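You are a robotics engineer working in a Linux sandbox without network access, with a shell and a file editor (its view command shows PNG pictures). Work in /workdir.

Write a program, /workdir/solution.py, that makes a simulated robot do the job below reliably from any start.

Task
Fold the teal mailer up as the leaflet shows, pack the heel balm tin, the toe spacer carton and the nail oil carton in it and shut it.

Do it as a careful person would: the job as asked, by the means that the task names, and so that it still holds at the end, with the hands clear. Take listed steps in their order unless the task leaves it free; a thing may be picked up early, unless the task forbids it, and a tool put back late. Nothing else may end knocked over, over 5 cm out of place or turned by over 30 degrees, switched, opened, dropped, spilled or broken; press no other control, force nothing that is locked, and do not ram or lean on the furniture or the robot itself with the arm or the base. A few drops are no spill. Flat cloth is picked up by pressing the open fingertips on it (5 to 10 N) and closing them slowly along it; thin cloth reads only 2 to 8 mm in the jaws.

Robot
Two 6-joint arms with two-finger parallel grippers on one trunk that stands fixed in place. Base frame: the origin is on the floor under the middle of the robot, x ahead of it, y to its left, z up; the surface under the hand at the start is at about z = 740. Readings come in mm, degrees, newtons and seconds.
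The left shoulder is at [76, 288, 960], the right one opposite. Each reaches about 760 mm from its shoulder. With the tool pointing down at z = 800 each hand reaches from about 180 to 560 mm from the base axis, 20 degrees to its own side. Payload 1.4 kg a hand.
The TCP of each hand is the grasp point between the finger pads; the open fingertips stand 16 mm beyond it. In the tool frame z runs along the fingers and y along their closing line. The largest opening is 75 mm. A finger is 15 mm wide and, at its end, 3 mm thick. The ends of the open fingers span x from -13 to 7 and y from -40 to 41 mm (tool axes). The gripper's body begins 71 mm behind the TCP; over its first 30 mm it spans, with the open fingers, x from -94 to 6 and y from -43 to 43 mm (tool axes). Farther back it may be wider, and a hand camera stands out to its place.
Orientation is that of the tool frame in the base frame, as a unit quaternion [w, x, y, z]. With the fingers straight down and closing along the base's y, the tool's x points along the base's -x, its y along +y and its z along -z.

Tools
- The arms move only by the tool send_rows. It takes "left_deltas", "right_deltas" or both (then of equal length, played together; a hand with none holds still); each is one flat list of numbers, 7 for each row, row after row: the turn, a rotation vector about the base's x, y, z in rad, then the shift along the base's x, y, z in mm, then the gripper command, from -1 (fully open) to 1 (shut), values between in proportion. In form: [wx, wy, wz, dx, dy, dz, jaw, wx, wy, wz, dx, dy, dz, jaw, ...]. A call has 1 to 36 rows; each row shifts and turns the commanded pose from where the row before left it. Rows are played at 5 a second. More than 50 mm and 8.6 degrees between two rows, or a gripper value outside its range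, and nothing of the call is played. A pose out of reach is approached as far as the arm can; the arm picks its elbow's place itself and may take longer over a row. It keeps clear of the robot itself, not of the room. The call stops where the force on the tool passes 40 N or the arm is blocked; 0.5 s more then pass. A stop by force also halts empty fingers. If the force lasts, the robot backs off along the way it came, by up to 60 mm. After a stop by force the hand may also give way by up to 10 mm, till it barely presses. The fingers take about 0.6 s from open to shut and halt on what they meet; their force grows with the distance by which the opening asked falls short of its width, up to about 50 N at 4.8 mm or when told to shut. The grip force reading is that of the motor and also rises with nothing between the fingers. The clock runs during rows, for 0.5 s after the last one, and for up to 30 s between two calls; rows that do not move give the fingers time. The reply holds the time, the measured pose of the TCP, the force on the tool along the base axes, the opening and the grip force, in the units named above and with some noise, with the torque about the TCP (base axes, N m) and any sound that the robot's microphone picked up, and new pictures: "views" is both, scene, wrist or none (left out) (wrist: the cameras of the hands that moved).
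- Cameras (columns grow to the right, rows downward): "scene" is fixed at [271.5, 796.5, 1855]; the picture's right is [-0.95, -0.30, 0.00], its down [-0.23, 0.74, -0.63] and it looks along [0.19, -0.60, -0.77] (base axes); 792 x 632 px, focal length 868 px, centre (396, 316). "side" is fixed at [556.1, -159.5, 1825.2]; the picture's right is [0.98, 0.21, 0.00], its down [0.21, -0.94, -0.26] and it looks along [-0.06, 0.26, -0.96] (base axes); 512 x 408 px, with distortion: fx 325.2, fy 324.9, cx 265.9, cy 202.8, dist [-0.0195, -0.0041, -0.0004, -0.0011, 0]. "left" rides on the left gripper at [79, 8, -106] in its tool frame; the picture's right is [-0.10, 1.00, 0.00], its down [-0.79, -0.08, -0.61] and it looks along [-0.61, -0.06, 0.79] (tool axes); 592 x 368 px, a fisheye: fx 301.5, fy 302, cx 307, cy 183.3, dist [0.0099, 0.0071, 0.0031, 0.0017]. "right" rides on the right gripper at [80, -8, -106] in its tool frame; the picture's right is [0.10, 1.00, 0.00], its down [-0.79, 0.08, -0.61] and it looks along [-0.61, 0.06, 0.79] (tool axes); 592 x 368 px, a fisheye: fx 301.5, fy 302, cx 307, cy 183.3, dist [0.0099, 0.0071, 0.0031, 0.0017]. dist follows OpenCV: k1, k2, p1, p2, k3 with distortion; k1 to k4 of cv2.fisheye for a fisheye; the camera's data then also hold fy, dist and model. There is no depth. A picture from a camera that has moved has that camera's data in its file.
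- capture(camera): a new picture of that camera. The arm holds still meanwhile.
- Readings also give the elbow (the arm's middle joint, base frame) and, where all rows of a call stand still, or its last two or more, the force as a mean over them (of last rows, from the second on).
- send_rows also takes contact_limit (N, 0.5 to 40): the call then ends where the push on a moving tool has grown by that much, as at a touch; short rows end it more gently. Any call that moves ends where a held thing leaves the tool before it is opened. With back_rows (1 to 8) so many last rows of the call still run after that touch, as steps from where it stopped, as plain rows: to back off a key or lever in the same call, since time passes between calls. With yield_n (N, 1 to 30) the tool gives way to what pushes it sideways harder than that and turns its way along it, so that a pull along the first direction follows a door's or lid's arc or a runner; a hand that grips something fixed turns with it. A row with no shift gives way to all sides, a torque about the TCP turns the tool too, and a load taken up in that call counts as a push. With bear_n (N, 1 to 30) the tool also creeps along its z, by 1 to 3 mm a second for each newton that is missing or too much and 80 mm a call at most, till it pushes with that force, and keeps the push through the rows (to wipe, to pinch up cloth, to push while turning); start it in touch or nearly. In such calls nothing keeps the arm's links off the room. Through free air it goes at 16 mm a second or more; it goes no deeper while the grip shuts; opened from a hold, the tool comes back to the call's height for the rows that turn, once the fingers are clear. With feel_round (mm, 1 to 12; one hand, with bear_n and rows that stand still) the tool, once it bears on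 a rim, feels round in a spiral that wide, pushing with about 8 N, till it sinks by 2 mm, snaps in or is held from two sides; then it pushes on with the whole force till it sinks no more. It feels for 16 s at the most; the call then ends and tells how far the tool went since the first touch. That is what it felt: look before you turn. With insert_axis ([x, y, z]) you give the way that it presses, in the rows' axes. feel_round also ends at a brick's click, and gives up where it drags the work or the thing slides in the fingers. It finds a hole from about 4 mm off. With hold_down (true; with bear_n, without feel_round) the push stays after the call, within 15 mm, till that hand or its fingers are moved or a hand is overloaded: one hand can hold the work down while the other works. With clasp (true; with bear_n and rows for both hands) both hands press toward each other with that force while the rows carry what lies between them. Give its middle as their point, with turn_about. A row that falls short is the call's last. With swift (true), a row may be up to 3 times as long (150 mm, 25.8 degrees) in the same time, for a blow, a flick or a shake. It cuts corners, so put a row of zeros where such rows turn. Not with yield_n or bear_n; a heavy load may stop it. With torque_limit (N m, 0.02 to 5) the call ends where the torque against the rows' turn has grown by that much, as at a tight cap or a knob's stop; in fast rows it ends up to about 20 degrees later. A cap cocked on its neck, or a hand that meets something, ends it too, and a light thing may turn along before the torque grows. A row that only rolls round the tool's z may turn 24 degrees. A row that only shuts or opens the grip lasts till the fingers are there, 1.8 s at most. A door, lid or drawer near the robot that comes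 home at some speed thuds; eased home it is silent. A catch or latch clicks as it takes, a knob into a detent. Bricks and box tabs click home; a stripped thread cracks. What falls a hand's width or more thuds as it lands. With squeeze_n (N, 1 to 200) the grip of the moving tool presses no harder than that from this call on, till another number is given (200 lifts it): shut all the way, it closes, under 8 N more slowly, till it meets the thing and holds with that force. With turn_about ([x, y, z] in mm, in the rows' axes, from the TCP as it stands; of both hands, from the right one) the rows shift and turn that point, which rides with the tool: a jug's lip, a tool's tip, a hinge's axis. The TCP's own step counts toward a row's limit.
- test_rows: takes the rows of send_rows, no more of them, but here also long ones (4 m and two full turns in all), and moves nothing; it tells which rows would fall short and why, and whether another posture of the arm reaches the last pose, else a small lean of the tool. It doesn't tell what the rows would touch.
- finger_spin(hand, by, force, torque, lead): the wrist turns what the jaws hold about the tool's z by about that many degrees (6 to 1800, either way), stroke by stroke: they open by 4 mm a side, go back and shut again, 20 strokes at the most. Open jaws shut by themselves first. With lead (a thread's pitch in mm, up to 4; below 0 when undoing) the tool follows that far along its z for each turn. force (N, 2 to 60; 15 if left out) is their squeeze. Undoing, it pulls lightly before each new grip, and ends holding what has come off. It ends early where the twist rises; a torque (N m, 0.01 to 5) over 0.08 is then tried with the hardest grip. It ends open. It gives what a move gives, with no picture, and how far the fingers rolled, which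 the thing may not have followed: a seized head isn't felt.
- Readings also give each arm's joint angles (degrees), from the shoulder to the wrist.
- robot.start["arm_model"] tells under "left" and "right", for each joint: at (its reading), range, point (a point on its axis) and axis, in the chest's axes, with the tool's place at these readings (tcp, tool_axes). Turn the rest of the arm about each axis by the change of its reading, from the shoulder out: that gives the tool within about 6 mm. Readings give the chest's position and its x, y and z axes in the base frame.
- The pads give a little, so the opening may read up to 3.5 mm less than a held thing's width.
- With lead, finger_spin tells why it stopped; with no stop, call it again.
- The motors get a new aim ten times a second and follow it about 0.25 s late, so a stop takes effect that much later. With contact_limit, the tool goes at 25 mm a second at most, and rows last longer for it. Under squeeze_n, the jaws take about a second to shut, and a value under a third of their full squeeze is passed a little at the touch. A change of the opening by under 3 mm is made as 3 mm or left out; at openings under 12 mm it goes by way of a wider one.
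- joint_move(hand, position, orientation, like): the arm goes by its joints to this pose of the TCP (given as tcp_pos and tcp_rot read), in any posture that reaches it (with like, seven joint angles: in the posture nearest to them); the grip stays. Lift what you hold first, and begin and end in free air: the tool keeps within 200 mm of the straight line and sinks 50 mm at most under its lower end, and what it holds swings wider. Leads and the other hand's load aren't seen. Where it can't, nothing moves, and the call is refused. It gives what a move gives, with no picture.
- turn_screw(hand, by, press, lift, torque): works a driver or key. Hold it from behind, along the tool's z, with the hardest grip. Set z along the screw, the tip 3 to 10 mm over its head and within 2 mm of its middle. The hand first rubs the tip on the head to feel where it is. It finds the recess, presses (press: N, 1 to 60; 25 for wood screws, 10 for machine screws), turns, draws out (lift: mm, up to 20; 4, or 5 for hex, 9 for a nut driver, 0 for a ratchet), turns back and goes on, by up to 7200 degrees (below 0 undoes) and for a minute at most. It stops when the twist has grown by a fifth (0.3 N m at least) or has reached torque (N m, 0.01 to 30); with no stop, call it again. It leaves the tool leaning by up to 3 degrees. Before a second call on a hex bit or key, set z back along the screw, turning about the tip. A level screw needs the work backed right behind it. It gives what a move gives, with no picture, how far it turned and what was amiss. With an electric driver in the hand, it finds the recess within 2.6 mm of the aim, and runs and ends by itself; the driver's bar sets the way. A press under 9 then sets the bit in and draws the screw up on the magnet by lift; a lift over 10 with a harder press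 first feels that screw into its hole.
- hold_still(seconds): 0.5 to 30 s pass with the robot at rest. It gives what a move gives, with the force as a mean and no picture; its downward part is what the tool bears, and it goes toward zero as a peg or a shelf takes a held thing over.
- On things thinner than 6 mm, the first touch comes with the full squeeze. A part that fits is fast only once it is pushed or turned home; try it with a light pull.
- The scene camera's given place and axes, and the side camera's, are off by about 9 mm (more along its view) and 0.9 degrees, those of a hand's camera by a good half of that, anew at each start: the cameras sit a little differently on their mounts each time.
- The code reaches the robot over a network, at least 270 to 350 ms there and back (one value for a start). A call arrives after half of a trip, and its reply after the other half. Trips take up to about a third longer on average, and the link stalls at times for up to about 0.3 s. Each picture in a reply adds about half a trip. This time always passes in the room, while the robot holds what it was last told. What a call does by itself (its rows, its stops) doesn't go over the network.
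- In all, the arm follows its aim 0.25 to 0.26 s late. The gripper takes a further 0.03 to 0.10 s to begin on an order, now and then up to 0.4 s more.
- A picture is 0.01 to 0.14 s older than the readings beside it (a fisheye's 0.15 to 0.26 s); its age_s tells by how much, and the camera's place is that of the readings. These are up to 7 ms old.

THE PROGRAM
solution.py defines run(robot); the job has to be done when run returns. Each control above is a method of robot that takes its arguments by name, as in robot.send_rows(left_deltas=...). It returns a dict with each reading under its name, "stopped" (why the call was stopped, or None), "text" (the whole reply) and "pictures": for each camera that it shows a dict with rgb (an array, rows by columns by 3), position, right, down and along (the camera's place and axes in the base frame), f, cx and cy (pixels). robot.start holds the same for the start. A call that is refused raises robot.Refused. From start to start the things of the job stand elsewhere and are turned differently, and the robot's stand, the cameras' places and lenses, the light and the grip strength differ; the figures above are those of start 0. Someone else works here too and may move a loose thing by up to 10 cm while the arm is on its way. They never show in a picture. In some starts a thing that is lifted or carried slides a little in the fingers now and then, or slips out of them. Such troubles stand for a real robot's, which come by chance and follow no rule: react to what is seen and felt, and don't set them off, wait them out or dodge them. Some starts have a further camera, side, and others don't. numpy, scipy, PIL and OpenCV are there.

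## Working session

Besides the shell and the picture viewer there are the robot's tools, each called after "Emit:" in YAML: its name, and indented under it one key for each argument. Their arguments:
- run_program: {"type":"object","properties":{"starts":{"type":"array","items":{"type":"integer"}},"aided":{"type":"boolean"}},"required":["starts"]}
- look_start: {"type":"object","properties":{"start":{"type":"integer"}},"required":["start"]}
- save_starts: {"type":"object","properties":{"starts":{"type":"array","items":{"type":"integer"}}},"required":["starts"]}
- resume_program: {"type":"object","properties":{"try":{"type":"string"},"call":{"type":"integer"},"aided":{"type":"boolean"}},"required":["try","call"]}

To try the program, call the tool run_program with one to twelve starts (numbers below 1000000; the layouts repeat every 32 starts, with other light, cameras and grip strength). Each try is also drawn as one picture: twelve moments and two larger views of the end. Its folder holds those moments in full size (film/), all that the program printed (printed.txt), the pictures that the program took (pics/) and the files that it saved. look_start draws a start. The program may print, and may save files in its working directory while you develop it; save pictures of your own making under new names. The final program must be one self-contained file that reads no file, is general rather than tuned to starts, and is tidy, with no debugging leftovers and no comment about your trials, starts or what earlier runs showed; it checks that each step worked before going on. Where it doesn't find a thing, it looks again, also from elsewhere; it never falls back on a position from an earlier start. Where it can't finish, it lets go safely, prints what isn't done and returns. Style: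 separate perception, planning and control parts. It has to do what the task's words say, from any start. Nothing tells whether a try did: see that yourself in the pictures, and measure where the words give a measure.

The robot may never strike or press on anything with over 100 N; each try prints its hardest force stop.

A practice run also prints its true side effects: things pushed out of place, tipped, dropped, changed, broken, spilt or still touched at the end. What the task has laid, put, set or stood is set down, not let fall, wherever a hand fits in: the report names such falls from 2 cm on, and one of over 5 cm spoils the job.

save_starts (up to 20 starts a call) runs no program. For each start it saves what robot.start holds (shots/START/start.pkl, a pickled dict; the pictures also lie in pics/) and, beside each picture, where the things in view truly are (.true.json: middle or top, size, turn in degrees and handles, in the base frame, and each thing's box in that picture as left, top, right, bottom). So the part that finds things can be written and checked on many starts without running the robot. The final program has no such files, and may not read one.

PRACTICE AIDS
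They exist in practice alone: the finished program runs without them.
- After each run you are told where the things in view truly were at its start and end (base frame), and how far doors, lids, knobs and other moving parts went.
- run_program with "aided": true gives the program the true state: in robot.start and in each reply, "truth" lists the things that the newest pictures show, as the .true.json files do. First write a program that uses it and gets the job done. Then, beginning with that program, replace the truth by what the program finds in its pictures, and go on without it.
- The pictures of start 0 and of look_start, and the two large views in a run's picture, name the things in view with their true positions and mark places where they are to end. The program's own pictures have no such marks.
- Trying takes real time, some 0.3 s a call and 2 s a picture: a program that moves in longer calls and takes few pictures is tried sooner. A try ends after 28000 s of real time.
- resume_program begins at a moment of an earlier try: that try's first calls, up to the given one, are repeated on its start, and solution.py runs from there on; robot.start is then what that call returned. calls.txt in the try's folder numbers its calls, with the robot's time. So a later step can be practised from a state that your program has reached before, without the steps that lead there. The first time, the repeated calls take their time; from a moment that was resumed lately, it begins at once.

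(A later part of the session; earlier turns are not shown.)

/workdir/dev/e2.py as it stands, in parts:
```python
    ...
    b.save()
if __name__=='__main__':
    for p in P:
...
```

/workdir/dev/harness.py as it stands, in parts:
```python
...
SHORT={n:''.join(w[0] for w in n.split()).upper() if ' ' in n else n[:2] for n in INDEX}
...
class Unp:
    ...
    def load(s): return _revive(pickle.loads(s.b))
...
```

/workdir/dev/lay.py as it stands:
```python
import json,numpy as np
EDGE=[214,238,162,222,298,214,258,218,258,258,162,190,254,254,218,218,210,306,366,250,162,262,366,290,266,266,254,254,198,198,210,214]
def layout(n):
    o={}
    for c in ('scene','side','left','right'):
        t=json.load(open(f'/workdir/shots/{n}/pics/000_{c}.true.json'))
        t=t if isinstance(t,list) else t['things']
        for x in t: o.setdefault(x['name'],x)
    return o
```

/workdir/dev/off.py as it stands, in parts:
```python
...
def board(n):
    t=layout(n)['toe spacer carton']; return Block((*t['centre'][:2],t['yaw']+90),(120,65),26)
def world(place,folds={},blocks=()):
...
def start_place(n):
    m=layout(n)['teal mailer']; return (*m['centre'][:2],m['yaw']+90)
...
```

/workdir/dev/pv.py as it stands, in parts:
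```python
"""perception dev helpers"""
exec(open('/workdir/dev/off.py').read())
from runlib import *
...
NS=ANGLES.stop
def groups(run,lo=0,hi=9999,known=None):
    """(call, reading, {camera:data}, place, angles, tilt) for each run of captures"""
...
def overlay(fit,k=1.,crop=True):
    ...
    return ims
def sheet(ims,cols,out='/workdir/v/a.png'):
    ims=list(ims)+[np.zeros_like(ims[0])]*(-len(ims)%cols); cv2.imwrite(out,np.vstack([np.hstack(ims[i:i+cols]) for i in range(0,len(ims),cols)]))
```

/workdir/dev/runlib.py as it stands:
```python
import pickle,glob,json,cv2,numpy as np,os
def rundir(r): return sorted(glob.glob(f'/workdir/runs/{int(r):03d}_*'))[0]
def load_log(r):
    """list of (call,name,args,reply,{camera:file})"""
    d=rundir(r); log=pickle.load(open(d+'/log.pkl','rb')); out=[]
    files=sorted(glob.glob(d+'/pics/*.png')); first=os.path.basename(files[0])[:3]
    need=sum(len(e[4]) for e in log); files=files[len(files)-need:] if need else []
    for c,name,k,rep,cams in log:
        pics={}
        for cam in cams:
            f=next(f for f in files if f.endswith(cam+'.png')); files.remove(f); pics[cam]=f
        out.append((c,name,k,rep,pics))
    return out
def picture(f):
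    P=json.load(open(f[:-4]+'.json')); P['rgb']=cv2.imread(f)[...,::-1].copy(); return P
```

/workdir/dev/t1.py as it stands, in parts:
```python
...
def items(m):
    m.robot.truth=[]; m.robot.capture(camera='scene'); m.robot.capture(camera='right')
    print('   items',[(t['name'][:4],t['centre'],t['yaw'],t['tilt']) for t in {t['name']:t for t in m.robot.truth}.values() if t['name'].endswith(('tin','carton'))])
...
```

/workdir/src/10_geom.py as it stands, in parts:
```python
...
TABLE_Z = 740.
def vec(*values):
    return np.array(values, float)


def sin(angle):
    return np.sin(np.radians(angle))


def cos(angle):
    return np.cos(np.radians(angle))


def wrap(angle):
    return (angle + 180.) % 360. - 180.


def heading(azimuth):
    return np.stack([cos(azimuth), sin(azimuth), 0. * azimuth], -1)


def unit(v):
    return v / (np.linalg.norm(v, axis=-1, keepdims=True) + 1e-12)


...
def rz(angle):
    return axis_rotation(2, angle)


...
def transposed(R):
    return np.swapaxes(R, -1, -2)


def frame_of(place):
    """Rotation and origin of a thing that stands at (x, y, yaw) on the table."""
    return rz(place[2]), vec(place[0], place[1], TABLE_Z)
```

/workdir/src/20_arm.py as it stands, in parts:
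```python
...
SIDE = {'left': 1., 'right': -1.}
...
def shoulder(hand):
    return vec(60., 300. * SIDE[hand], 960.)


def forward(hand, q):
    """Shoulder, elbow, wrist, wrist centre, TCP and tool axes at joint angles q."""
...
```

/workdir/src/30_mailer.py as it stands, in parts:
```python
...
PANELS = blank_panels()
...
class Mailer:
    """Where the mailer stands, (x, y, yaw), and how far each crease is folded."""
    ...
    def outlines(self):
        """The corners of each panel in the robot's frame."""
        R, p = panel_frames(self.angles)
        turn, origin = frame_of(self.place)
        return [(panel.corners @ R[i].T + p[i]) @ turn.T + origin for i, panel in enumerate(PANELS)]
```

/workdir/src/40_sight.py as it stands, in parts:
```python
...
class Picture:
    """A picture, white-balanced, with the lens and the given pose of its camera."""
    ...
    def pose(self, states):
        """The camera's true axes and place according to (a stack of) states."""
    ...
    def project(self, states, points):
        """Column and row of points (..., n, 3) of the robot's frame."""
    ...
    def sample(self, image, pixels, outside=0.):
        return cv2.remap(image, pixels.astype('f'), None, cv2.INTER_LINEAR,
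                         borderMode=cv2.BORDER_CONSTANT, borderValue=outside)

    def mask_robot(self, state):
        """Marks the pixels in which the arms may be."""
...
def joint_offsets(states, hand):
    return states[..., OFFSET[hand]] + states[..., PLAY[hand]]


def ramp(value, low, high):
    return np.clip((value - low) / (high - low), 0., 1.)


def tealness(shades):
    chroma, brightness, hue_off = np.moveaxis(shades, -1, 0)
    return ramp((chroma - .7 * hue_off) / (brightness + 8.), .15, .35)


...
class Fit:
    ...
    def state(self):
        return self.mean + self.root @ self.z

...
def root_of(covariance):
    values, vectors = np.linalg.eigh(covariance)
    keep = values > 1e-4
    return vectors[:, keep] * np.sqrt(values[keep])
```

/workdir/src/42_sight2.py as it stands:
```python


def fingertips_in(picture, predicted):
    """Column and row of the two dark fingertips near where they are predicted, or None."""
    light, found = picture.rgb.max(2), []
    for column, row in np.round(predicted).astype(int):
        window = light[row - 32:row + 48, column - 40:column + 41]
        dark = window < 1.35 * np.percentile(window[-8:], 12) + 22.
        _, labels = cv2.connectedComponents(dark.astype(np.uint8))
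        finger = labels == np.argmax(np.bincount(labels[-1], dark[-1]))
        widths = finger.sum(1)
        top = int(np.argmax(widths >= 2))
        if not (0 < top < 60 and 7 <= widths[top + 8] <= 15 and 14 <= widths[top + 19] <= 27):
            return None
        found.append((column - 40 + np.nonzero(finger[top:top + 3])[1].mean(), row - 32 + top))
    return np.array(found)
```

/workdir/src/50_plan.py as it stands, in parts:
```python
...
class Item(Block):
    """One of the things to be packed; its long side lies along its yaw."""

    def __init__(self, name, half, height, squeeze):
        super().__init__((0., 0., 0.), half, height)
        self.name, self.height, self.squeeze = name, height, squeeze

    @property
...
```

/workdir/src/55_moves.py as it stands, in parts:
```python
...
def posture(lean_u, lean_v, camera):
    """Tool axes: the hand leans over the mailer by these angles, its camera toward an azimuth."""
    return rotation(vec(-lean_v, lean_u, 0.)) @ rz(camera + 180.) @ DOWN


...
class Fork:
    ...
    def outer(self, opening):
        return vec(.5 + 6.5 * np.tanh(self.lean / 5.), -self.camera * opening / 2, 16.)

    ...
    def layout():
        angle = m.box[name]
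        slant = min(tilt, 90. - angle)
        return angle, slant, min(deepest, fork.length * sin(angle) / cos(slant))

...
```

```bash
cd /workdir; cat >> src/42_sight2.py <<'E'


class Sight:
    """Keeps an estimate of the cameras, the arms' offsets and the mailer up to date (a Kalman filter)."""

    PLAY_DOUBT = vec(.25, .35, .35, .45, .45, .45)

    def __init__(self):
        doubt = np.zeros(ANGLES.stop)
        doubt[MOUNT['scene']] = 5., 5., 9., .7, .7, .7
        for hand in SIDE:
            doubt[MOUNT[hand]] = 3., 3., 5.5, .4, .4, .4
            doubt[OFFSET[hand]], doubt[PLAY[hand]] = (1., 1.3, 1.7, 2.5, 2.5, 3.), self.PLAY_DOUBT
        self.mean, self.covariance = np.zeros(ANGLES.stop), np.diag(doubt ** 2)
        self.joints, self.fit = None, None

    @property
    def offsets(self):
        return {hand: joint_offsets(self.mean, hand) for hand in SIDE}

    def calibrate_mount(self, picture):
        """Takes the place of the open fingertips in a hand's picture into account."""
        hand = picture.camera
        states = self.mean + np.vstack([np.zeros(len(self.mean)), .01 * np.eye(len(self.mean))])
        *_, p, R = forward(hand, picture.joints[hand] + joint_offsets(states, hand))
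        tips = p[:, None] + np.array([(6.5, 39.2, 13.7), (6.5, -39.2, 13.7)]) @ transposed(R)
        pixels = picture.project(states, tips).reshape(len(states), 4)
        found = fingertips_in(picture, pixels[0].reshape(2, 2))
        if found is None:
            return False
        H = 100. * (pixels[1:] - pixels[0]).T
        gain = self.covariance @ H.T @ np.linalg.inv(H @ self.covariance @ H.T + .8 * np.eye(4))
        self.mean += gain @ (found.ravel() - pixels[0])
        self.covariance -= gain @ H @ self.covariance
        return True

    def follow_arms(self, joints):
        """The passing offsets of an arm change with its posture."""
        for hand in SIDE if self.joints else ():
            kept = np.ones(len(self.mean))
            kept[PLAY[hand]] = np.exp(-np.abs(joints[hand] - self.joints[hand]).max() / 15.)
            self.mean *= kept
            self.covariance *= np.outer(kept, kept)
            self.covariance[PLAY[hand], PLAY[hand]] += np.diag((1. - kept[PLAY[hand]] ** 2) * self.PLAY_DOUBT ** 2)
        self.joints = joints

    def fit_from(self, pictures, box, place_doubt, angle_doubts, handicap=0.):
        mean, covariance = self.mean.copy(), self.covariance.copy()
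        mean[PLACE], mean[ANGLES] = box.place, box.angles
        covariance[PLACE, PLACE] += np.diag(vec(1., 1., .3) ** 2) * place_doubt ** 2
        covariance[ANGLES, ANGLES] += np.diag(np.r_[0., angle_doubts[1:]] ** 2)
        fit = Fit(pictures, mean, root_of(covariance))
        fit.score -= handicap
        return fit

    def track(self, pictures, box, touched):
        """Finds the mailer from where it is expected; a fold that was just made may have failed."""
        self.follow_arms(pictures[0].joints)
        for picture in pictures:
            picture.mask_robot(self.mean)
        before = self.mean[ANGLES]
        changed = np.abs(box.angles - before) > 4.
        doubts = np.where(changed, 9., np.where(before > 5., 3., 1.) * (1. if touched else .3))
        near = 7. if touched else 1.
        fits = [self.fit_from(pictures, box, near, doubts), self.fit_from(pictures, box, 25., doubts, 4.)]
        for i in np.nonzero(changed)[0]:
            best = max(fits, key=lambda fit: fit.score)
            for angle in {before[i], (before[i] + box.angles[i]) / 2, box.angles[i] - 18., box.angles[i] + 18.}:
                guess = Mailer(best.state[PLACE], np.where(changed, best.state[ANGLES], box.angles))
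                guess.angles[i] = angle
                fits.append(self.fit_from(pictures, guess, near, doubts, 4.))
        return max(fits, key=lambda fit: fit.score)

    def accept(self, fit):
        self.fit, self.mean, self.covariance = fit, fit.state, fit.covariance()
E
cat > dev/e14.py <<'E'
exec(open('/workdir/dev/pv.py').read())
S=Sight(); s=pickle.load(open('/workdir/shots/0/start.pkl','rb'))
pics=[Picture(c,s['pictures'][c],s) for c in('scene','left','right')]
for p in pics[1:]: print(S.calibrate_mount(p))
S.follow_arms(pics[0].joints)
for p in pics: p.mask_robot(S.mean)
S.accept(S.fit_from(pics,Mailer(start_place(0)),30,np.zeros(17)))
rng=np.random.default_rng(1); known={}; lastT=(vec(*start_place(0)),np.zeros(17)); ims=[]; want=[int(a) for a in sys.argv[1:]]
for run,lo,hi in ((17,0,49),(18,50,72),(25,73,104),(26,105,112),(28,113,135),(29,136,183),(31,184,190),(32,191,222),(34,237,254),(36,255,294),(39,295,999)):
    for c,reading,files,place,ang,tilt,seen in groups(run,lo,hi,known):
        T=np.array([ang.get(p.name,0.) for p in PANELS])
        if tilt>1 or len(files)<2: continue
        pics=[Picture(k,picture(f),reading) for k,f in files.items()]
        ch=np.abs(T-S.mean[ANGLES])>5
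        box=Mailer(S.mean[PLACE]+place-lastT[0]+rng.normal(0,1,3)*(5,5,1.5),np.where(ch,T+rng.normal(0,7,17),S.mean[ANGLES])); box.angles[0]=0
        t=time.time(); f=S.track(pics,box,True); S.accept(f); lastT=place,T
        e=f.state[ANGLES]-T; sd=np.sqrt(np.diag(S.covariance))
        print(c,''.join(k[0] for k in files),f'{time.time()-t:.1f}s sc {f.score:.0f} {f.found.sum():.0f}/{f.expected.sum():.0f}',f.state[PLACE]-place,' '.join(f'{SHORT[p.name]}={T[i]:.0f}{e[i]:+.0f}({sd[ANGLES][i]:.0f})' for i,p in enumerate(PANELS) if abs(e[i])>3.5),'|',*(S.offsets[h] for h in files if h in SIDE))
        if c in want: ims+=overlay(f,.66)
print(S.mean[:30]); 
if ims: sheet(ims,4)
E
python3 dev/e14.py 2>&1 | cut -c1-170
```

```text
True
True
3 sl 0.2s sc 109 65/67 [ 4.3 -6.6 -0.8]  | [ 0.9 -0.2  0.1 -2.   0.   2.7]
6 sl 0.2s sc 108 62/63 [ 4.3 -5.9 -0.7]  | [ 0.7  0.5  0.2 -2.   1.1  2.6]
15 sl 0.5s sc 106 61/62 [ 4.5 -5.4 -0.6]  | [ 0.8  0.5  0.  -2.1  1.2  2.7]
19 sl 0.2s sc 113 65/66 [ 3.9 -5.  -0.6]  | [ 0.5  0.6  0.4 -1.9  1.2  2.5]
32 sl 0.7s sc 110 60/65 [ 5.3 -5.7 -0.6]  | [ 0.4  0.4  0.4 -2.5  0.4  2.4]
36 sl 0.3s sc 139 73/78 [ 5.5 -5.9 -0.6]  | [ 0.4  0.1  0.4 -2.6  0.7  2.8]
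47 sl 2.2s sc 126 65/72 [ 5.5 -6.2 -0.4]  | [ 0.4  0.   0.4 -2.4  0.8  2.6]
51 sl 0.3s sc 134 72/76 [ 5.4 -5.1 -0.4]  | [ 0.4 -0.3  0.5 -2.3 -0.1  2.4]
54 sr 0.3s sc 106 58/62 [ 4.1 -6.7 -0.7]  | [-0.4  1.3 -0.8  2.2  3.2 -5.3]
61 sl 0.3s sc 103 58/60 [ 3.1 -6.7 -0.7]  | [ 0.9 -0.2  0.8 -2.2 -0.3  2.6]
74 sr 1.0s sc 104 49/52 [ 3.3 -6.1 -0.6]  | [ 0.   0.9 -1.4  2.1  3.  -6. ]
79 sl 0.3s sc 96 47/50 [ 3.8 -6.3 -0.4]  | [ 0.8 -0.5  0.8 -2.3  0.2  2. ]
95 sl 0.9s sc 100 44/47 [ 3.6 -6.7 -0.6]  | [ 0.6 -0.5  0.7 -2.1 -0.   2.6]
98 sl 0.4s sc 135 58/64 [ 4.1 -7.2 -0.8]  | [ 0.7  0.2  0.8 -2.8  1.   2.7]
103 sl 0.9s sc 102 39/40 [ 2.6 -7.  -0.8]  | [ 0.7 -0.2  0.7 -2.1  1.3  2.8]
106 sr 0.3s sc 109 52/54 [ 3.1 -6.5 -0.7]  | [-0.1  0.6 -1.5  2.1  2.9 -5.4]
114 sl 2.6s sc 110 49/61 [ 3.8 -7.  -0.6]  | [ 0.7 -0.1  0.6 -2.3  0.5  2.8]
122 sl 1.1s sc 109 53/58 [ 3.6 -6.4 -0.8]  | [ 1.  -0.7  0.9 -2.3  1.   2.4]
127 sl 0.9s sc 97 45/49 [ 3.9 -6.2 -0.6]  | [ 0.9 -0.6  0.7 -2.5  0.9  2.5]
130 sr 0.4s sc 109 61/71 [ 4.  -6.4 -0.8]  | [-0.1  1.  -1.5  2.2  2.8 -5.4]
137 sr 1.5s sc 125 62/65 [ 3.6 -7.6 -0.8]  | [ 0.2  0.8 -1.4  1.7  2.7 -5. ]
140 sr 0.3s sc 118 56/58 [ 3.5 -7.2 -0.9]  | [-0.1  0.8 -1.4  1.8  2.8 -4.9]
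143 sr 0.9s sc 119 58/60 [ 3.3 -7.7 -0.9] RFE=89+5(5) | [ 0.2  0.9 -1.2  1.8  2.9 -4.9]
146 sr 1.0s sc 116 55/58 [ 3.  -7.5 -1. ]  | [ 0.2  0.9 -1.3  1.8  2.8 -4.9]
149 sr 0.9s sc 121 56/58 [ 2.9 -7.2 -1. ]  | [-0.   0.8 -1.2  1.9  2.9 -4.9]
152 sr 0.9s sc 115 54/56 [ 2.9 -7.1 -1. ]  | [-0.   0.7 -1.2  2.   2.8 -5. ]
155 sr 0.9s sc 119 52/55 [ 2.9 -6.9 -1. ]  | [-0.1  0.7 -1.1  2.   2.9 -5.2]
158 sr 0.9s sc 102 43/47 [ 3.  -7.1 -1. ]  | [-0.   0.6 -1.   2.   3.4 -5.1]
161 sr 0.8s sc 90 39/42 [ 3.1 -7.4 -1. ]  | [ 0.   0.8 -1.1  2.1  3.4 -5.1]
164 sr 0.8s sc 98 41/43 [ 3.2 -7.6 -1. ]  | [ 0.   0.7 -1.1  2.1  3.2 -5.2]
167 sr 0.8s sc 91 38/41 [ 3.1 -7.7 -1. ]  | [-0.1  0.7 -1.1  2.4  3.1 -5.3]
170 sr 0.9s sc 101 42/43 [ 3.2 -8.1 -1. ]  | [ 0.2  0.8 -1.2  2.3  3.  -5.2]
173 sr 0.8s sc 106 45/48 [ 3.1 -8.  -1. ]  | [ 0.1  0.7 -1.1  2.3  3.1 -5.2]
176 sr 0.9s sc 119 52/57 [ 3. -8. -1.]  | [ 0.1  0.6 -1.   2.1  2.8 -5.3]
179 sr 0.3s sc 129 59/63 [ 3.  -8.4 -0.9]  | [ 0.2  0.5 -1.   2.   3.1 -5.1]
182 sr 0.3s sc 147 70/72 [ 2.8 -8.4 -0.9]  | [ 0.3  0.6 -0.9  1.9  3.1 -5. ]
185 sr 0.3s sc 120 62/64 [ 2.3 -8.9 -1.1]  | [-0.2  0.6 -0.9  1.3  2.9 -4.9]
192 sr 1.3s sc 103 55/58 [ 2.6 -9.3 -1. ] fr=92+7(9) | [-0.   0.6 -0.9  1.4  2.9 -5.1]
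206 sr 2.2s sc 93 53/60 [ 2.2 -9.5 -1.1] RT=9-8(8) RI=8+7(7) | [-0.2  0.3 -0.5  1.8  2.8 -5.4]
209 sr 1.3s sc 91 45/51 [ 2.4 -8.7 -1.1] RT=7-8(7) RI=6+8(7) | [-0.2  0.4 -0.6  2.2  3.1 -5.7]
212 sr 0.7s sc 63 37/46 [ 2.5 -8.3 -1. ]  | [-0.   0.2 -0.5  2.2  3.  -5.4]
215 sr 0.6s sc 59 35/39 [ 2.8 -8.8 -0.9]  | [-0.2  0.4 -0.6  2.1  3.  -5.3]
218 sr 0.9s sc 55 37/40 [ 1.8 -7.5 -1.2] RBE=90-4(3) RT=70+4(10) | [-0.2  0.1 -0.3  2.4  3.1 -5.7]
221 sr 0.2s sc 65 40/43 [  2.9 -10.1  -1. ] RBE=90-4(5) RI=109+5(10) | [-0.1  0.2 -0.4  2.3  3.  -5.7]
246 sl 1.7s sc 109 60/65 [ 0.8 -8.7 -1.8] fr=86+5(2) RFE=90+4(4) RI=101+13(12) | [ 1.2 -0.9  0.7 -2.3  0.2  2.2]
251 sl 0.9s sc 88 46/52 [ 2.4 -8.  -1.4]  | [ 1.1 -0.5  0.7 -2.7  0.3  2.5]
292 slr 4.7s sc 125 51/53 [ 3.8 -7.8 -1.1] LBE=90-6(2) LT=82-6(8) LI=97-7(8) RFE=90+6(3) | [ 0.9 -0.6  0.5 -2.3  0.2  2.4] [-0.2  0.2 -0.8  2.2  2.4 -5.3]
296 sr 0.6s sc 19 8/9 [ 3.8 -6.1 -1. ] LT=82-5(9) RFE=90+4(4) RI=101+5(6) | [-0.2  0.4 -0.7  2.1  3.  -5.3]
302 sr 1.4s sc 107 34/39 [  3.1 -12.3  -1.3] LFE=90+5(3) LBE=90+4(3) LT=82-7(4) LI=97+7(4) RFE=90+6(3) RBE=90+5(2) RT=79-7(4) RI=101+7(4) | [-0.4  0.7 -0.6  2.1  3.  -5.5
306 sr 3.9s sc 101 34/39 [  2.5 -11.6  -1.1] LFE=90-7(9) LBE=90+5(3) LT=82-5(4) LI=97+5(4) RT=79-6(4) RI=101+4(4) | [-0.4  0.8 -0.6  1.9  3.  -5.5]
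309 sr 0.4s sc 19 8/8 [ 3.9 -7.2 -1.1] LBE=90+5(4) LT=82-5(5) LI=97+5(5) RI=101+5(4) | [-0.2  0.4 -0.7  2.1  3.  -5.3]
315 sr 0.3s sc 82 30/34 [  2.1 -10.   -1.3] LBE=90+4(2) LT=82-7(4) LI=97+8(3) RT=79-5(3) | [-0.4  0.7 -0.6  1.9  3.  -5.5]
319 sr 1.2s sc 80 28/32 [  2.2 -10.5  -1.4] LT=82-8(3) LI=97+9(3) RT=79-6(3) | [-0.4  0.8 -0.5  1.9  3.  -5.5]
322 sr 0.8s sc 27 14/15 [ 1.7 -7.4 -1.1] LBE=90+4(4) RI=101+4(4) | [-0.3  0.3 -0.7  1.8  2.9 -5.3]
328 sr 0.3s sc 66 30/35 [ 2.8 -9.  -1.1] LBE=90+4(5) RI=101+4(4) | [-0.4  0.6 -0.7  1.9  3.4 -5.5]
332 sr 0.3s sc 80 30/35 [  3.2 -10.2  -1.3] LBE=90+4(6) LT=82-5(7) LI=97+4(7) | [-0.4  0.7 -0.7  2.   3.4 -5.5]
335 sr 0.2s sc 44 19/20 [ 4.6 -8.5 -1.3] LT=82-5(8) | [-0.2  0.3 -0.8  2.2  2.3 -5.4]
338 sr 0.2s sc 43 24/26 [ 5.7 -6.8 -1.4] LT=82-5(8) LI=97+5(8) | [-0.5  0.4 -0.8  1.8  3.5 -5.6]
344 sl 0.6s sc 43 24/25 [  3.9 -11.3  -0.8] LO=90+7(1) LI=97+7(8) | [ 1.2 -0.4  0.7 -2.2  0.2  2.8]
353 sl 1.9s sc 73 29/31 [  3.6 -11.1  -1. ] RT=79-5(5) RI=101+4(5) | [ 1.3 -0.1  0.9 -2.6  0.2  2.6]
358 sr 0.7s sc 63 30/32 [  3.8 -11.7  -1.2] LW=87-5(3) RBE=90-4(13) RO=90+5(1) RT=79+15(10) RI=101+4(5) | [-0.5  0.5 -0.7  2.   3.  -5.6]
368 sr 0.9s sc 54 27/30 [  4.5 -11.8  -0.8] LO=90-4(2) LT=82-6(7) LW=87-6(2) RBE=90-4(13) RT=79-6(7) RI=101+5(6) | [-0.5  0.5 -0.7  1.9  3.4 -5.6]
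377 sr 1.5s sc 49 22/24 [ 6.2 -9.9 -1.2] LO=90-4(4) LT=82-5(8) RFE=90-4(14) RBE=90-4(3) RI=101+8(6) RW=86-4(2) | [-0.3  0.3 -1.   2.1  2.2 -5.5]
380 sr 0.6s sc 69 24/26 [  0.6 -12.1  -1.7] LO=90-4(1) LI=97+5(5) LW=87-8(2) RFE=90-4(14) RBE=90-5(4) RI=101+6(6) RW=86-4(3) | [-0.3  0.5 -0.7  2.1  3.  -5.4]
383 sl 2.2s sc 63 26/27 [ 2.8 -9.7 -1.4] LI=97+5(6) RFE=90-8(4) RBE=90-4(5) RI=101+9(6) RW=87+6(10) | [ 1.3 -0.6  0.5 -2.3  0.1  2.5]
386 sl 1.1s sc 54 29/34 [  3.3 -10.5  -1. ] LI=97+9(6) RFE=90-10(5) RBE=90-4(6) | [ 1.2 -0.6  0.7 -2.1  0.7  2.9]
389 sl 0.5s sc 24 13/18 [  3.1 -11.2  -1.1] tu=89+4(4) LI=97-14(10) RFE=90-6(6) RBE=90-4(7) | [ 1.2 -0.6  0.7 -2.1  0.6  2.9]
392 sl 1.0s sc 33 22/31 [  3.3 -11.5  -0.5] tu=128+6(10) RFE=90-9(7) RBE=90-4(7) | [ 1.1 -0.6  0.6 -2.1  0.7  2.9]
395 sl 1.0s sc 35 22/31 [  3.  -10.8  -0.9] tu=137-4(10) RFE=90+5(11) RBE=90-4(8) | [ 1.2 -0.6  0.6 -2.2  0.8  2.8]
398 sl 1.2s sc 36 22/29 [  4.6 -10.2  -0.4] tu=99+8(14) RBE=90-4(8) RW=89-4(14) | [ 1.3 -0.6  0.6 -2.2  0.9  2.9]
401 sl 0.5s sc 38 22/27 [  2.9 -10.7  -1. ] tu=99+8(16) RBE=90-4(9) RW=89-4(15) | [ 1.5 -0.5  0.6 -2.2  0.7  3. ]
404 sl 0.7s sc 47 22/24 [  2.6 -11.1  -1. ] tu=89+12(19) RBE=90-4(9) RO=90-4(4) RW=89-4(15) | [ 1.5 -0.6  0.6 -2.2  0.8  3. ]
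407 sl 0.5s sc 47 22/24 [  2.4 -11.5  -1.1] LBE=90-5(3) LT=82-5(7) RBE=90-4(10) RO=90-4(4) RW=89-4(15) | [ 1.6 -0.6  0.6 -2.2  0.8  3. ]
411 slr 0.3s sc 88 32/33 [ 4.4 -9.1 -0.9] LBE=90-5(2) LT=82-6(7) LI=97-4(15) RBE=90-5(3) RT=79-5(7) RW=89-4(16) | [ 1.3 -0.6  0.4 -2.2  0.1  2.6] [-0.3  0.4 -1.   2.2  2.
[-11.5  -2.3   2.5  -0.    1.5   0.8  -1.4  -3.2  -4.9   0.   -0.4   0.1   1.2   1.9  -7.7  -0.1  -0.1  -0.2   1.2  -0.4   0.6  -2.3   0.5   2.7  -0.3   0.5  -0.8   2.1  
```

```bash
cd /workdir; cat > dev/top.py <<'E'
exec(open('/workdir/dev/off.py').read())
def topview(n,boxes=None,k=.2,label=''):
    im=np.full((int(760*k)+2,int(1300*k),3),255,np.uint8)
    pr=lambda P:np.round(np.c_[(680-np.array(P)[:,1])*k,(860-np.array(P)[:,0])*k]*8).astype(np.int32)
    cv2.fillPoly(im,[pr([(EDGE[n],-900),(EDGE[n],900),(0,900),(0,-900)])],(200,200,200),8,3)
    b=board(n); T,o=frame_of(b.place); cv2.fillPoly(im,[pr([o+T@vec(sx*120,sy*65,0) for sx,sy in((1,1),(1,-1),(-1,-1),(-1,1))])],(110,180,230),cv2.LINE_AA,3)
    for nm,col in (('heel balm tin',(0,170,0)),('toe spacer carton',(0,90,255)),('nail oil carton',(160,0,120))): cv2.circle(im,tuple(pr([layout(n)[nm]['centre']])[0]),30,col,-1,8,3)
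    for box,col in zip(boxes or [Mailer(start_place(n))],((140,140,0),(0,0,220),(220,0,0),(0,150,0))):
        for P in box.outlines(): cv2.polylines(im,[pr(P)],True,col,1,cv2.LINE_AA,3)
    for h in SIDE: cv2.circle(im,tuple(pr([shoulder(h)+50*X])[0]),30,(0,0,0),-1,8,3)
    cv2.putText(im,f'{n} {label}',(2,12),0,.45,(0,0,0),1); im[:,-1]=0; im[-1]=0; return im
def sheet(ims,cols,out='/workdir/v/a.png'):
    ims=list(ims)+[np.zeros_like(ims[0])]*(-len(ims)%cols); cv2.imwrite(out,np.vstack([np.hstack(ims[i:i+cols]) for i in range(0,len(ims),cols)]))
if __name__=='__main__' and sys.argv[0].endswith('top.py'):
    sheet([topview(n) for n in range(32)],6)
    for n in range(32):
        P=np.vstack(Mailer(start_place(n)).outlines()); b=board(n); T,o=frame_of(b.place); B=np.array([o+T@vec(sx*120,sy*65,0) for sx in(1,-1) for sy in(1,-1)])
        print(f'{n}:{EDGE[n]}/{P[:,0].min()-EDGE[n]:.0f}/{B[:,0].min()-EDGE[n]:.0f}/{P[:,0].max()-EDGE[n]:.0f}',end='  ')
E
python3 dev/top.py
```

```text
0:214/-6/181/452  1:238/87/105/542  2:162/-7/146/453  3:222/-3/-5/469  4:298/-1/76/459  5:214/33/89/488  6:258/59/98/520  7:218/7/127/465  8:258/-29/28/399  9:258/38/130/506  10:162/62/216/519  11:190/33/63/502  12:254/19/191/485  13:254/36/28/500  14:218/-34/6/424  15:218/51/136/520  16:210/49/67/485  17:306/-28/26/443  18:366/-30/110/401  19:250/68/76/502  20:162/28/22/496  21:262/38/86/507  22:366/-35/182/393  23:290/-11/103/417  24:266/21/181/479  25:266/43/13/503  26:254/4/-69/443  27:254/-1/32/452  28:198/95/34/526  29:198/27/35/485  30:210/72/82/536  31:214/20/103/489  
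```

View /workdir/v/a.png

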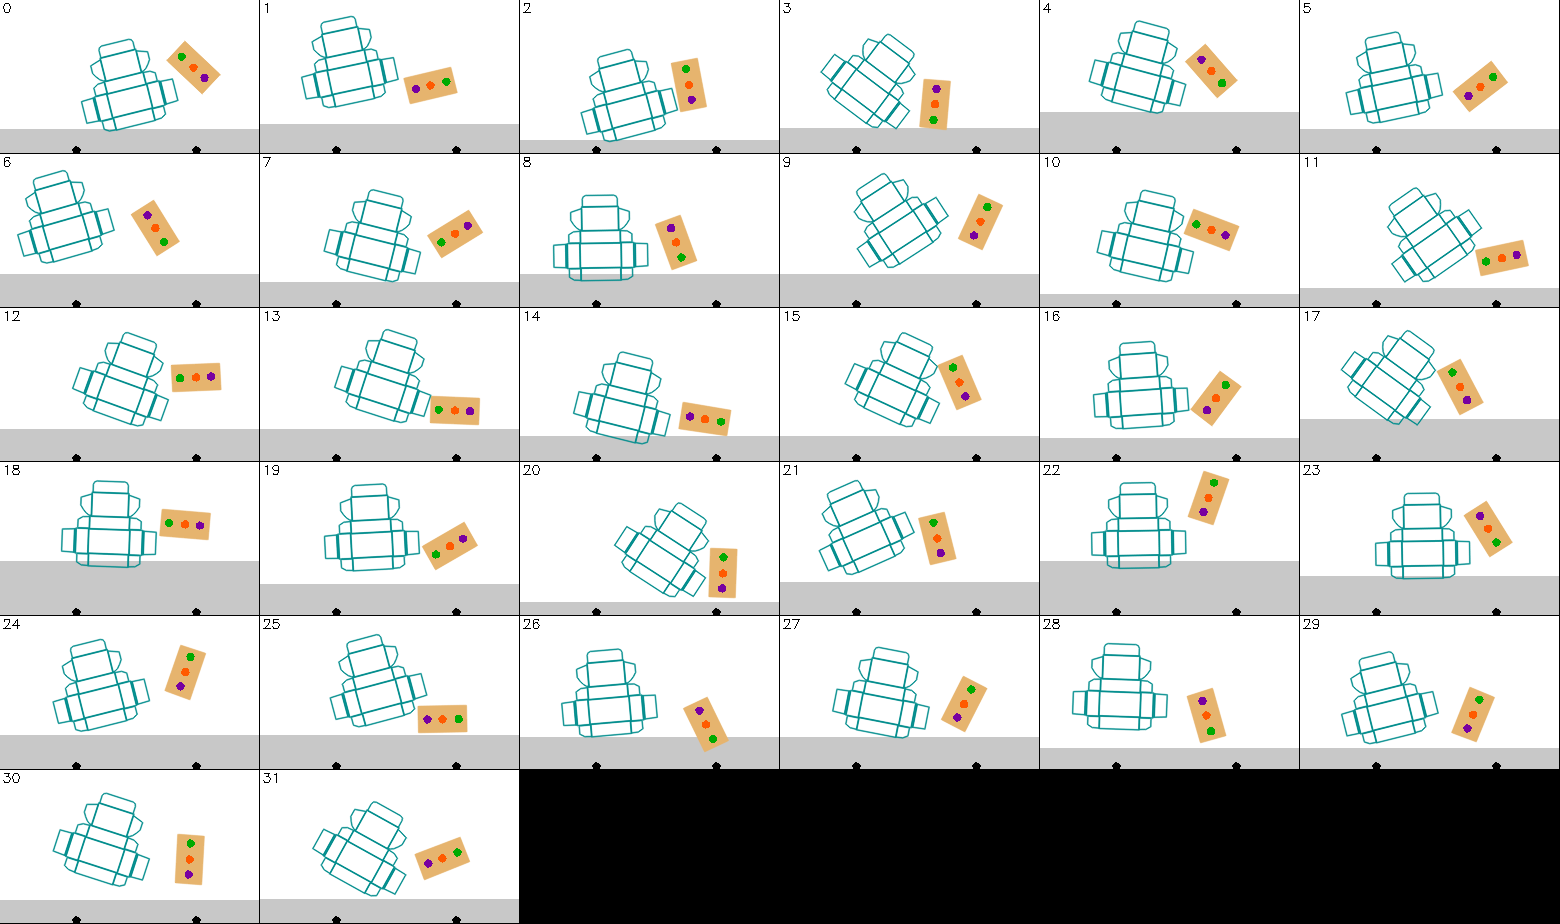

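```bash
cd /workdir; cat >> src/42_sight2.py <<'E'


def top_view(picture, state, image, xs, ys, height):
    """An image of a picture as it lies on a level plane (rows along x), and where it is in sight."""
    points = np.stack(np.broadcast_arrays(xs[:, None], ys, TABLE_Z + height), -1)
    pixels = picture.project(state, points.reshape(-1, 3)).reshape(len(xs), len(ys), 2)
    return picture.sample(image, pixels), picture.sample(picture.hidden, pixels, 1.) < .1
E
cat > dev/e15.py <<'E'
exec(open('/workdir/dev/pv.py').read())
L=load_log(39); ims=[]
x=np.zeros(NS); x[:30]=[-11.5,-2.3,2.5,0,1.5,.8,-1.4,-3.2,-4.9,0,-.4,.1,1.2,1.9,-7.7,-.1,-.1,-.2,1.2,-.4,.6,-2.3,.5,2.7,-.3,.5,-.8,2.1,2.9,-5.3]
for c,reading,files,place,ang,tilt,seen in groups(39):
    if c in(296,309,322,332):
        pic=Picture('right',picture(files['right']),reading)
        cx,cy,h={296:(524,-290,25),309:(473,-345,26),322:(579,-232,25),332:(407,75,20)}[c]; k=3 if c<330 else 2
        im,_=top_view(pic,x,pic.rgb,cx+np.arange(-190,190)/k,cy+np.arange(-190,190)/k,h); ims.append(np.clip(im[...,::-1],0,255).astype(np.uint8))
        if c==296: print([ (im[i,j]).round() for i,j in((20,190),(190,190),(150,200),(230,180))])
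r2=[]
for n in (3,6,7,8,11,10):
    s=pickle.load(open(f'/workdir/shots/{n}/start.pkl','rb')); pic=Picture('scene',s['pictures']['scene'],s); b=board(n)
    im,_=top_view(pic,np.zeros(NS),pic.rgb,b.place[0]+np.arange(-126,127)*1.2,b.place[1]+np.arange(-126,127)*1.2,25); r2.append(np.clip(im[...,::-1],0,255).astype(np.uint8))
cv2.imwrite('v/a.png',np.vstack([np.hstack(ims)[:,:1518],np.hstack(r2)]))
E
python3 dev/e15.py
```

```text
[array([197., 169., 132.], dtype=float32), array([248., 244., 243.], dtype=float32), array([194., 190., 190.], dtype=float32), array([219., 215., 215.], dtype=float32)]
```

View /workdir/v/a.png

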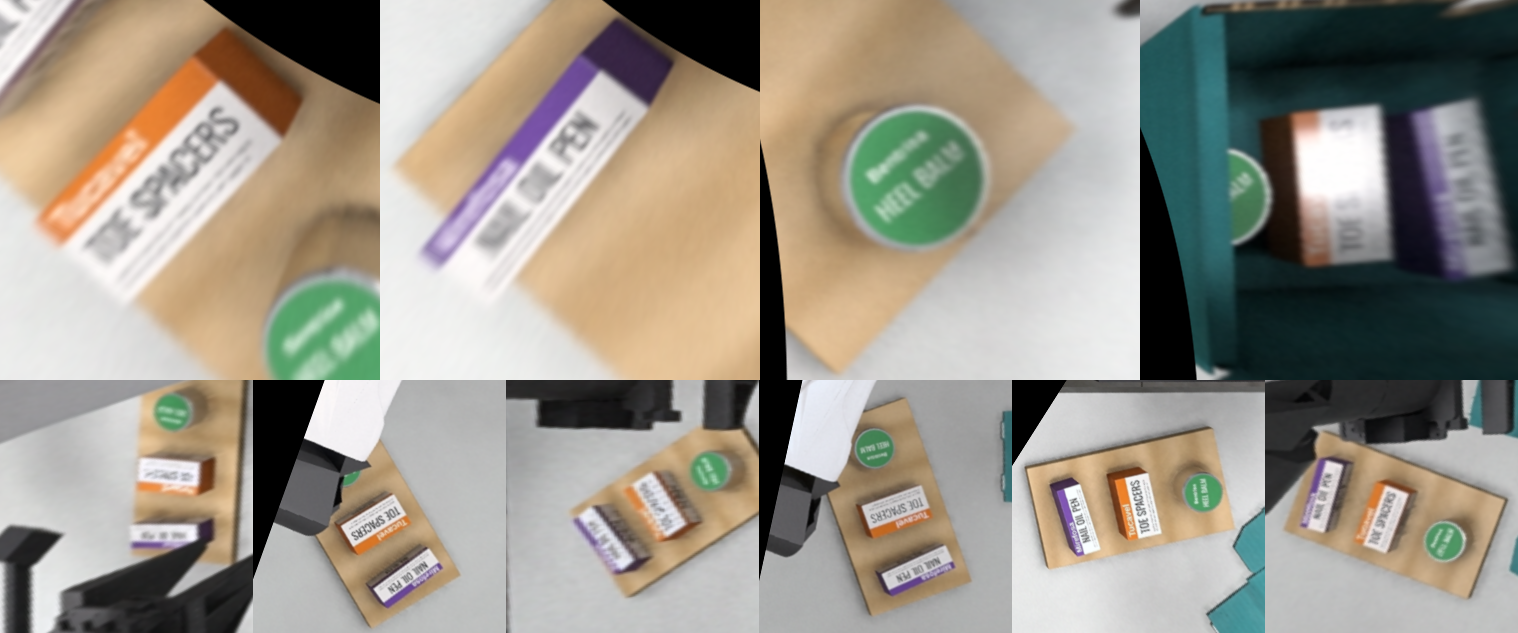

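```bash
cd /workdir; python3 - <<'E'
s=open('src/42_sight2.py').read()
i=s.index('\n\ndef top_view'); open('src/42_sight2.py','w').write(s[:i])
E
cat > src/44_things.py <<'E'


# ======================================================================
# Perception: the table, the board and the things on it
# ======================================================================

def top_view(picture, state, image, xs, ys, height):
    """An image of a picture as it lies on a level plane (rows along x), and where it is in sight."""
    points = np.stack(np.broadcast_arrays(xs[:, None], ys, TABLE_Z + height), -1)
    pixels = picture.project(state, points.reshape(-1, 3)).reshape(len(xs), len(ys), 2)
    return picture.sample(image, pixels), picture.sample(picture.hidden, pixels, 1.) < .1


def colour_share(picture, colour):
    """How much each pixel looks like a named colour, from 0 to 1."""
    if colour == 'teal':
        return tealness(picture.shades)
    red, green, blue = np.moveaxis(np.log(picture.rgb + 5.), 2, 0)
    r, b = red - green, blue - green
    if colour == 'white':
        return (1. - ramp(np.hypot(r, b), .09, .2)) * ramp(green, 3.4, 4.)
    if colour == 'wood':
        return ramp(np.minimum(1.6 * r, -b), .1, .18) * (1. - ramp(r, .3, .45))
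    return {'orange': ramp(np.minimum(r, -b), .24, .44), 'purple': ramp(np.minimum(1.5 * r, b), .1, .35),
            'green': ramp(np.minimum(-r, -1.6 * b), .25, .55)}[colour]


def strongest_spots(pictures, state, colour, height, size, count):
    """The places on the table with the most of a colour within a square of some size."""
    xs, ys = np.arange(140., 800., 4.), np.arange(-720., 620., 4.)
    total, seen = 0., 0.
    for picture in pictures:
        share, in_sight = top_view(picture, state, colour_share(picture, colour), xs, ys, height)
        total, seen = total + share * in_sight, seen + in_sight
    density = cv2.blur((total / (seen + .5)).astype('f'), (size // 4, size // 4))
    spots = []
    for _ in range(count):
        i, j = np.unravel_index(np.argmax(density), density.shape)
        spots.append((xs[i], ys[j]))
        cv2.circle(density, (int(j), int(i)), size // 3, 0., -1)
    return spots


def surface_points(thing):
    """Points on a thing's faces (the top at z = 0), their normals, and which have the thing's colour."""
    def spread(half, count):
        return np.linspace(1. - half, half - 1., count)

    long, wide = thing.half
    top = np.array([(x, y, 0.) for x in spread(long, 13) for y in spread(wide, 11)])
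    if long == wide:
        top = top[np.linalg.norm(top, axis=1) < long - 2.]
        top = np.vstack([top, (long - 3.) * heading(np.arange(0., 360., 6.))])
    if thing.colour in ('green', 'wood'):
        return top, np.tile(Z, (len(top), 1)), np.full(len(top), True)
    depths = spread(thing.height / 2, 4) - thing.height / 2
    ends = [((s * long, y, z), s * X, True) for s in (1, -1) for y in spread(wide, 7) for z in depths]
    sides = [((x, s * wide, z), s * Y, s > 0) for s in (1, -1) for x in spread(long, 11) for z in depths]
    return map(np.array, zip(*[(point, Z, point[1] > .42 * wide) for point in top], *ends, *sides))


def find_thing(pictures, state, thing, seeds, doubt, turn_doubt=100.):
    """Fits a thing's faces to the colours in the pictures: its place, and the share of it that agrees."""
    points, normals, coloured = surface_points(thing)
    evidence = []
    for picture in pictures:
        colour, white = colour_share(picture, thing.colour), colour_share(picture, 'white')
        in_sight = (1. - picture.hidden)[..., None]
        evidence.append((np.dstack([colour - .4, .5 * white - colour - .2, 1. + 0. * white]) * in_sight).astype('f'))

    def agreement(places):
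        turn = rz(places[:, 2])
        world = points @ transposed(turn) + np.c_[places[:, :2], np.full(len(places), TABLE_Z + thing.top)][:, None]
        gained = possible = 0.
        for picture, image in zip(pictures, evidence):
            facing = np.maximum((unit(picture.pose(state)[1] - world) * (normals @ transposed(turn))).sum(2), 0.)
            values = picture.sample(image, picture.project(state, world))
            gained += (facing * np.where(coloured, values[..., 0], values[..., 1])).sum(1)
            possible += (facing * np.where(coloured, .6, .3) * values[..., 2]).sum(1)
        return gained, possible

    random = np.random.default_rng(0)
    places, scale = np.array(seeds, float), vec(doubt, doubt, turn_doubt)
    for count in (500, 300, 200, 150, 150, 100, 100, 100, 100):
        varied = np.resize(places, (count, 3)) + random.normal(0., 1., (count, 3)) * scale
        places = np.vstack([places, varied])
        places = places[np.argsort(-agreement(places)[0])[:count // 12]]
        scale *= (.62, .62, .5 if scale[2] > 4. else .7)
    gained, possible = agreement(places[:1])
    return places[0], gained[0] / (possible[0] + 8.)


def table_edge(pictures, state, behind):
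    """The x of the table's near edge, which is nearer than `behind`: a straight step from grey to anything else."""
    xs, ys = np.arange(110., behind, 2.), np.arange(-420., 480., 6.)
    support = np.zeros(len(xs) - 6)
    for picture in pictures:
        light, in_sight = top_view(picture, state, np.log(picture.rgb + 10.), xs, ys, 0.)
        grey = top_view(picture, state, colour_share(picture, 'white'), xs, ys, 0.)[0]
        teal = top_view(picture, state, colour_share(picture, 'teal'), xs, ys, 0.)[0]
        step = ramp(np.linalg.norm(light[6:] - light[:-6], axis=2), .08, .3) * ramp(light[6:, :, 1], 4.3, 4.7)
        votes = step * grey[6:] * (1. - teal[:-6]) * in_sight[6:] * in_sight[:-6]
        support += np.convolve(votes.sum(1), np.ones(5) / 5, 'same')
    return xs[3:-3][np.argmax(support)], support.max()
E
python3 - <<'E'
import re
s=open('/workdir/src/50_plan.py').read()
s=s.replace('''    def __init__(self, name, half, height, squeeze):
        super().__init__((0., 0., 0.), half, height)
        self.name, self.height, self.squeeze = name, height, squeeze
''','''    def __init__(self, name, colour, half, height, squeeze=None):
        super().__init__((0., 0., 0.), half, height)
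        self.name, self.colour, self.height, self.squeeze = name, colour, height, squeeze
''')
open('/workdir/src/50_plan.py','w').write(s)
E
cat > dev/e16.py <<'E'
exec(open('/workdir/dev/pv.py').read())
for n in range(32):
    s=pickle.load(open(f'/workdir/shots/{n}/start.pkl','rb')); S=Sight(); t=time.time()
    pics=[Picture(c,s['pictures'][c],s) for c in('scene','left','right')]
    for p in pics[1:]: S.calibrate_mount(p)
    for p in pics: p.mask_robot(S.mean)
    (x,y),=strongest_spots(pics,S.mean,'teal',0.,200,1)
    f=max((S.fit_from(pics[:1],Mailer((x-40*cos(a),y-40*sin(a),a)),35,np.zeros(17)) for a in range(0,360,20)),key=lambda f:f.score)
    f=S.fit_from(pics,Mailer(f.state[PLACE]),25,np.zeros(17)); S.accept(f)
    for p in pics: p.mask_robot(S.mean)
    e=f.state[PLACE]-start_place(n); e[2]=wrap(e[2]); out=f'{n} {f.found.sum()/f.expected.sum():.2f} {np.round(e).astype(int)}'
    edge,sup=table_edge(pics,S.mean,f.state[PLACE][0]-50); out+=f' edge {edge-EDGE[n]:.0f}/{sup:.0f}'
    I=[Item('heel balm tin','green',(25,25),17),Item('toe spacer carton','orange',(38,21),17),Item('nail oil carton','purple',(42,15),18)]
    for it in I:
        it.top+=8; pl,q=find_thing(pics,S.mean,it,[(*p,0) for p in strongest_spots(pics,S.mean,it.colour,it.top,32,3)],12); it.place=pl
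        T=layout(n)[it.name]; out+=f' | {q:.2f} {pl[0]-T["centre"][0]:.0f} {pl[1]-T["centre"][1]:.0f}'+(f' {wrap(pl[2]-T["yaw"]):.0f}' if it is not I[0] else '')
    B=Item('board','wood',(120,65),8); pl,q=find_thing(pics,S.mean,B,[i.place for i in I],25); d=pl-board(n).place
    print(out,f'| {q:.2f} {d[0]:.0f} {d[1]:.0f} {wrap(2*d[2])/2:.0f}',f'{time.time()-t:.0f}s')
E
python3 dev/e16.py
```

```text
0 0.97 [ 3 -5 -1] edge 0/129 | -0.08 -2 -11 | 0.50 1 -8 -2 | 0.33 -91 64 67 | 0.37 -3 -8 0 2s
1 0.98 [-3 -1  0] edge 18/290 | -0.06 -6 2 | 0.49 -6 -1 -1 | 0.51 -5 -1 -1 | 0.37 -4 -11 -1 2s
2 0.98 [1 2 0] edge -2/172 | 0.08 4 1 | 0.57 0 1 -2 | 0.44 1 2 -1 | 0.40 16 7 -1 2s
3 0.98 [-5  1  1] edge -16/115 | 0.26 -6 -1 | 0.37 -2 -0 1 | 0.44 -3 -0 1 | 0.46 -62 10 0 2s
4 0.98 [-5  7  0] edge 8/255 | 0.09 -3 4 | 0.43 -1 5 0 | 0.39 -1 5 -1 | 0.36 -4 13 1 2s
5 0.97 [6 1 0] edge 4/192 | 0.10 6 -5 | 0.56 6 -1 -1 | 0.50 6 -1 -1 | 0.32 16 -12 0 2s
6 0.98 [4 3 0] edge 4/196 | 0.07 4 -1 | 0.36 1 2 -1 | 0.40 36 74 16 | 0.41 -3 -1 -1 2s
7 0.98 [1 0 0] edge -6/248 | 0.10 4 -5 | 0.24 2 -1 1 | 0.30 -61 -102 -14 | 0.40 -1 7 0 2s
8 0.99 [ 7  2 -1] edge 8/133 | 0.15 7 5 | 0.46 6 1 -1 | 0.36 6 0 -1 | 0.39 4 -1 -1 2s
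9 0.97 [3 3 0] edge 4/255 | -0.06 1 6 | 0.48 1 4 -3 | 0.46 1 2 -2 | 0.32 3 4 -1 2s
10 0.96 [ 0 -6  0] edge -2/165 | 0.16 0 -11 | 0.49 -1 -6 -2 | 0.36 92 -34 56 | 0.43 -1 -2 -0 2s
11 0.99 [-7  2  0] edge 16/182 | 0.13 -4 3 | 0.38 -7 1 0 | 0.42 -7 2 -0 | 0.39 -8 2 0 2s
12 0.97 [11  2  0] edge 16/271 | 0.02 9 -3 | 0.30 11 1 -1 | 0.28 -90 -13 76 | 0.37 8 7 0 2s
13 0.95 [-5  4  0] edge 2/286 | 0.18 -2 6 | 0.33 88 -33 75 | 0.39 11 -71 20 | 0.39 -5 17 -0 2s
14 0.98 [-3  1  0] edge -10/172 | 0.04 -8 3 | 0.53 -3 0 -0 | 0.54 -3 0 -0 | 0.34 -6 -5 -1 2s
15 0.96 [-1 -3  0] edge 90/212 | 0.10 1 -3 | 0.50 -1 -4 -0 | 0.46 -1 -3 -0 | 0.40 0 1 -1 2s
16 0.96 [-2 -3 -1] edge -4/99 | 0.04 -3 -9 | 0.51 -5 -5 -1 | 0.58 -4 -3 -1 | 0.43 -2 -7 -0 2s
17 0.98 [-1  7  0] edge 4/210 | -0.00 -4 5 | 0.49 1 8 -1 | 0.47 -0 9 -1 | 0.31 6 15 -0 2s
18 0.99 [ 0 -5  1] edge -8/172 | -0.03 4 -10 | 0.39 3 -5 -0 | 0.39 13 -85 27 | 0.38 3 -0 1 2s
19 0.99 [0 1 0] edge 12/238 | 0.09 -4 1 | 0.23 -1 1 0 | 0.35 -1 2 0 | 0.38 -4 7 0 2s
20 0.98 [ 5 -8 -1] edge 0/111 | 0.08 6 -10 | 0.60 2 -8 -2 | 0.56 2 -12 -2 | 0.40 -3 -5 -2 2s
21 0.98 [-11 -11   0] edge -12/284 | 0.02 -8 -15 | 0.44 -11 -12 -0 | 0.39 -61 87 77 | 0.40 -20 -10 -1 2s
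22 0.97 [-9 -1  0] edge -12/190 | -0.03 -12 1 | 0.49 -8 -1 -2 | 0.30 -90 -27 173 | 0.36 -6 -0 -0 2s
23 0.99 [-3  6  0] edge 18/192 | 0.03 -4 4 | 0.31 1 4 -1 | 0.40 1 2 -1 | 0.26 -2 11 0 2s
24 0.98 [-8 -1  0] edge -12/295 | -0.03 -1 2 | 0.58 -3 -1 -0 | 0.52 -4 -2 -1 | 0.28 2 -3 5 2s
25 0.98 [0 2 1] edge -6/318 | 0.06 3 -4 | 0.58 4 -2 0 | 0.51 4 -2 0 | 0.34 4 -6 0 2s
26 0.98 [ 0 -1  0] edge -90/175 | 0.15 -3 -3 | 0.40 1 -3 -1 | 0.30 71 43 -118 | 0.36 -7 -2 -0 2s
27 0.98 [-3  4  0] edge 4/355 | 0.11 -4 -1 | 0.46 -2 3 -0 | 0.34 1 11 -0 | 0.30 6 8 3 2s
28 0.96 [-9 -3 -1] edge 4/127 | 0.13 -7 -0 | 0.40 -10 -5 -1 | 0.45 -12 -1 0 | 0.38 -19 -1 -4 2s
29 0.99 [ 4 -3  0] edge 18/106 | 0.03 10 -5 | 0.57 6 -4 0 | 0.61 4 -9 -0 | 0.33 6 1 0 2s
30 0.97 [-5 -6  0] edge -10/127 | 0.09 -7 -9 | 0.42 -11 -7 -2 | 0.57 -11 -4 -2 | 0.27 -12 -2 -1 2s
31 0.97 [-3 -6  0] edge 0/115 | 0.17 -3 -4 | 0.52 -5 -7 -1 | 0.45 -4 -5 -2 | 0.30 -4 -13 -1 2s
```

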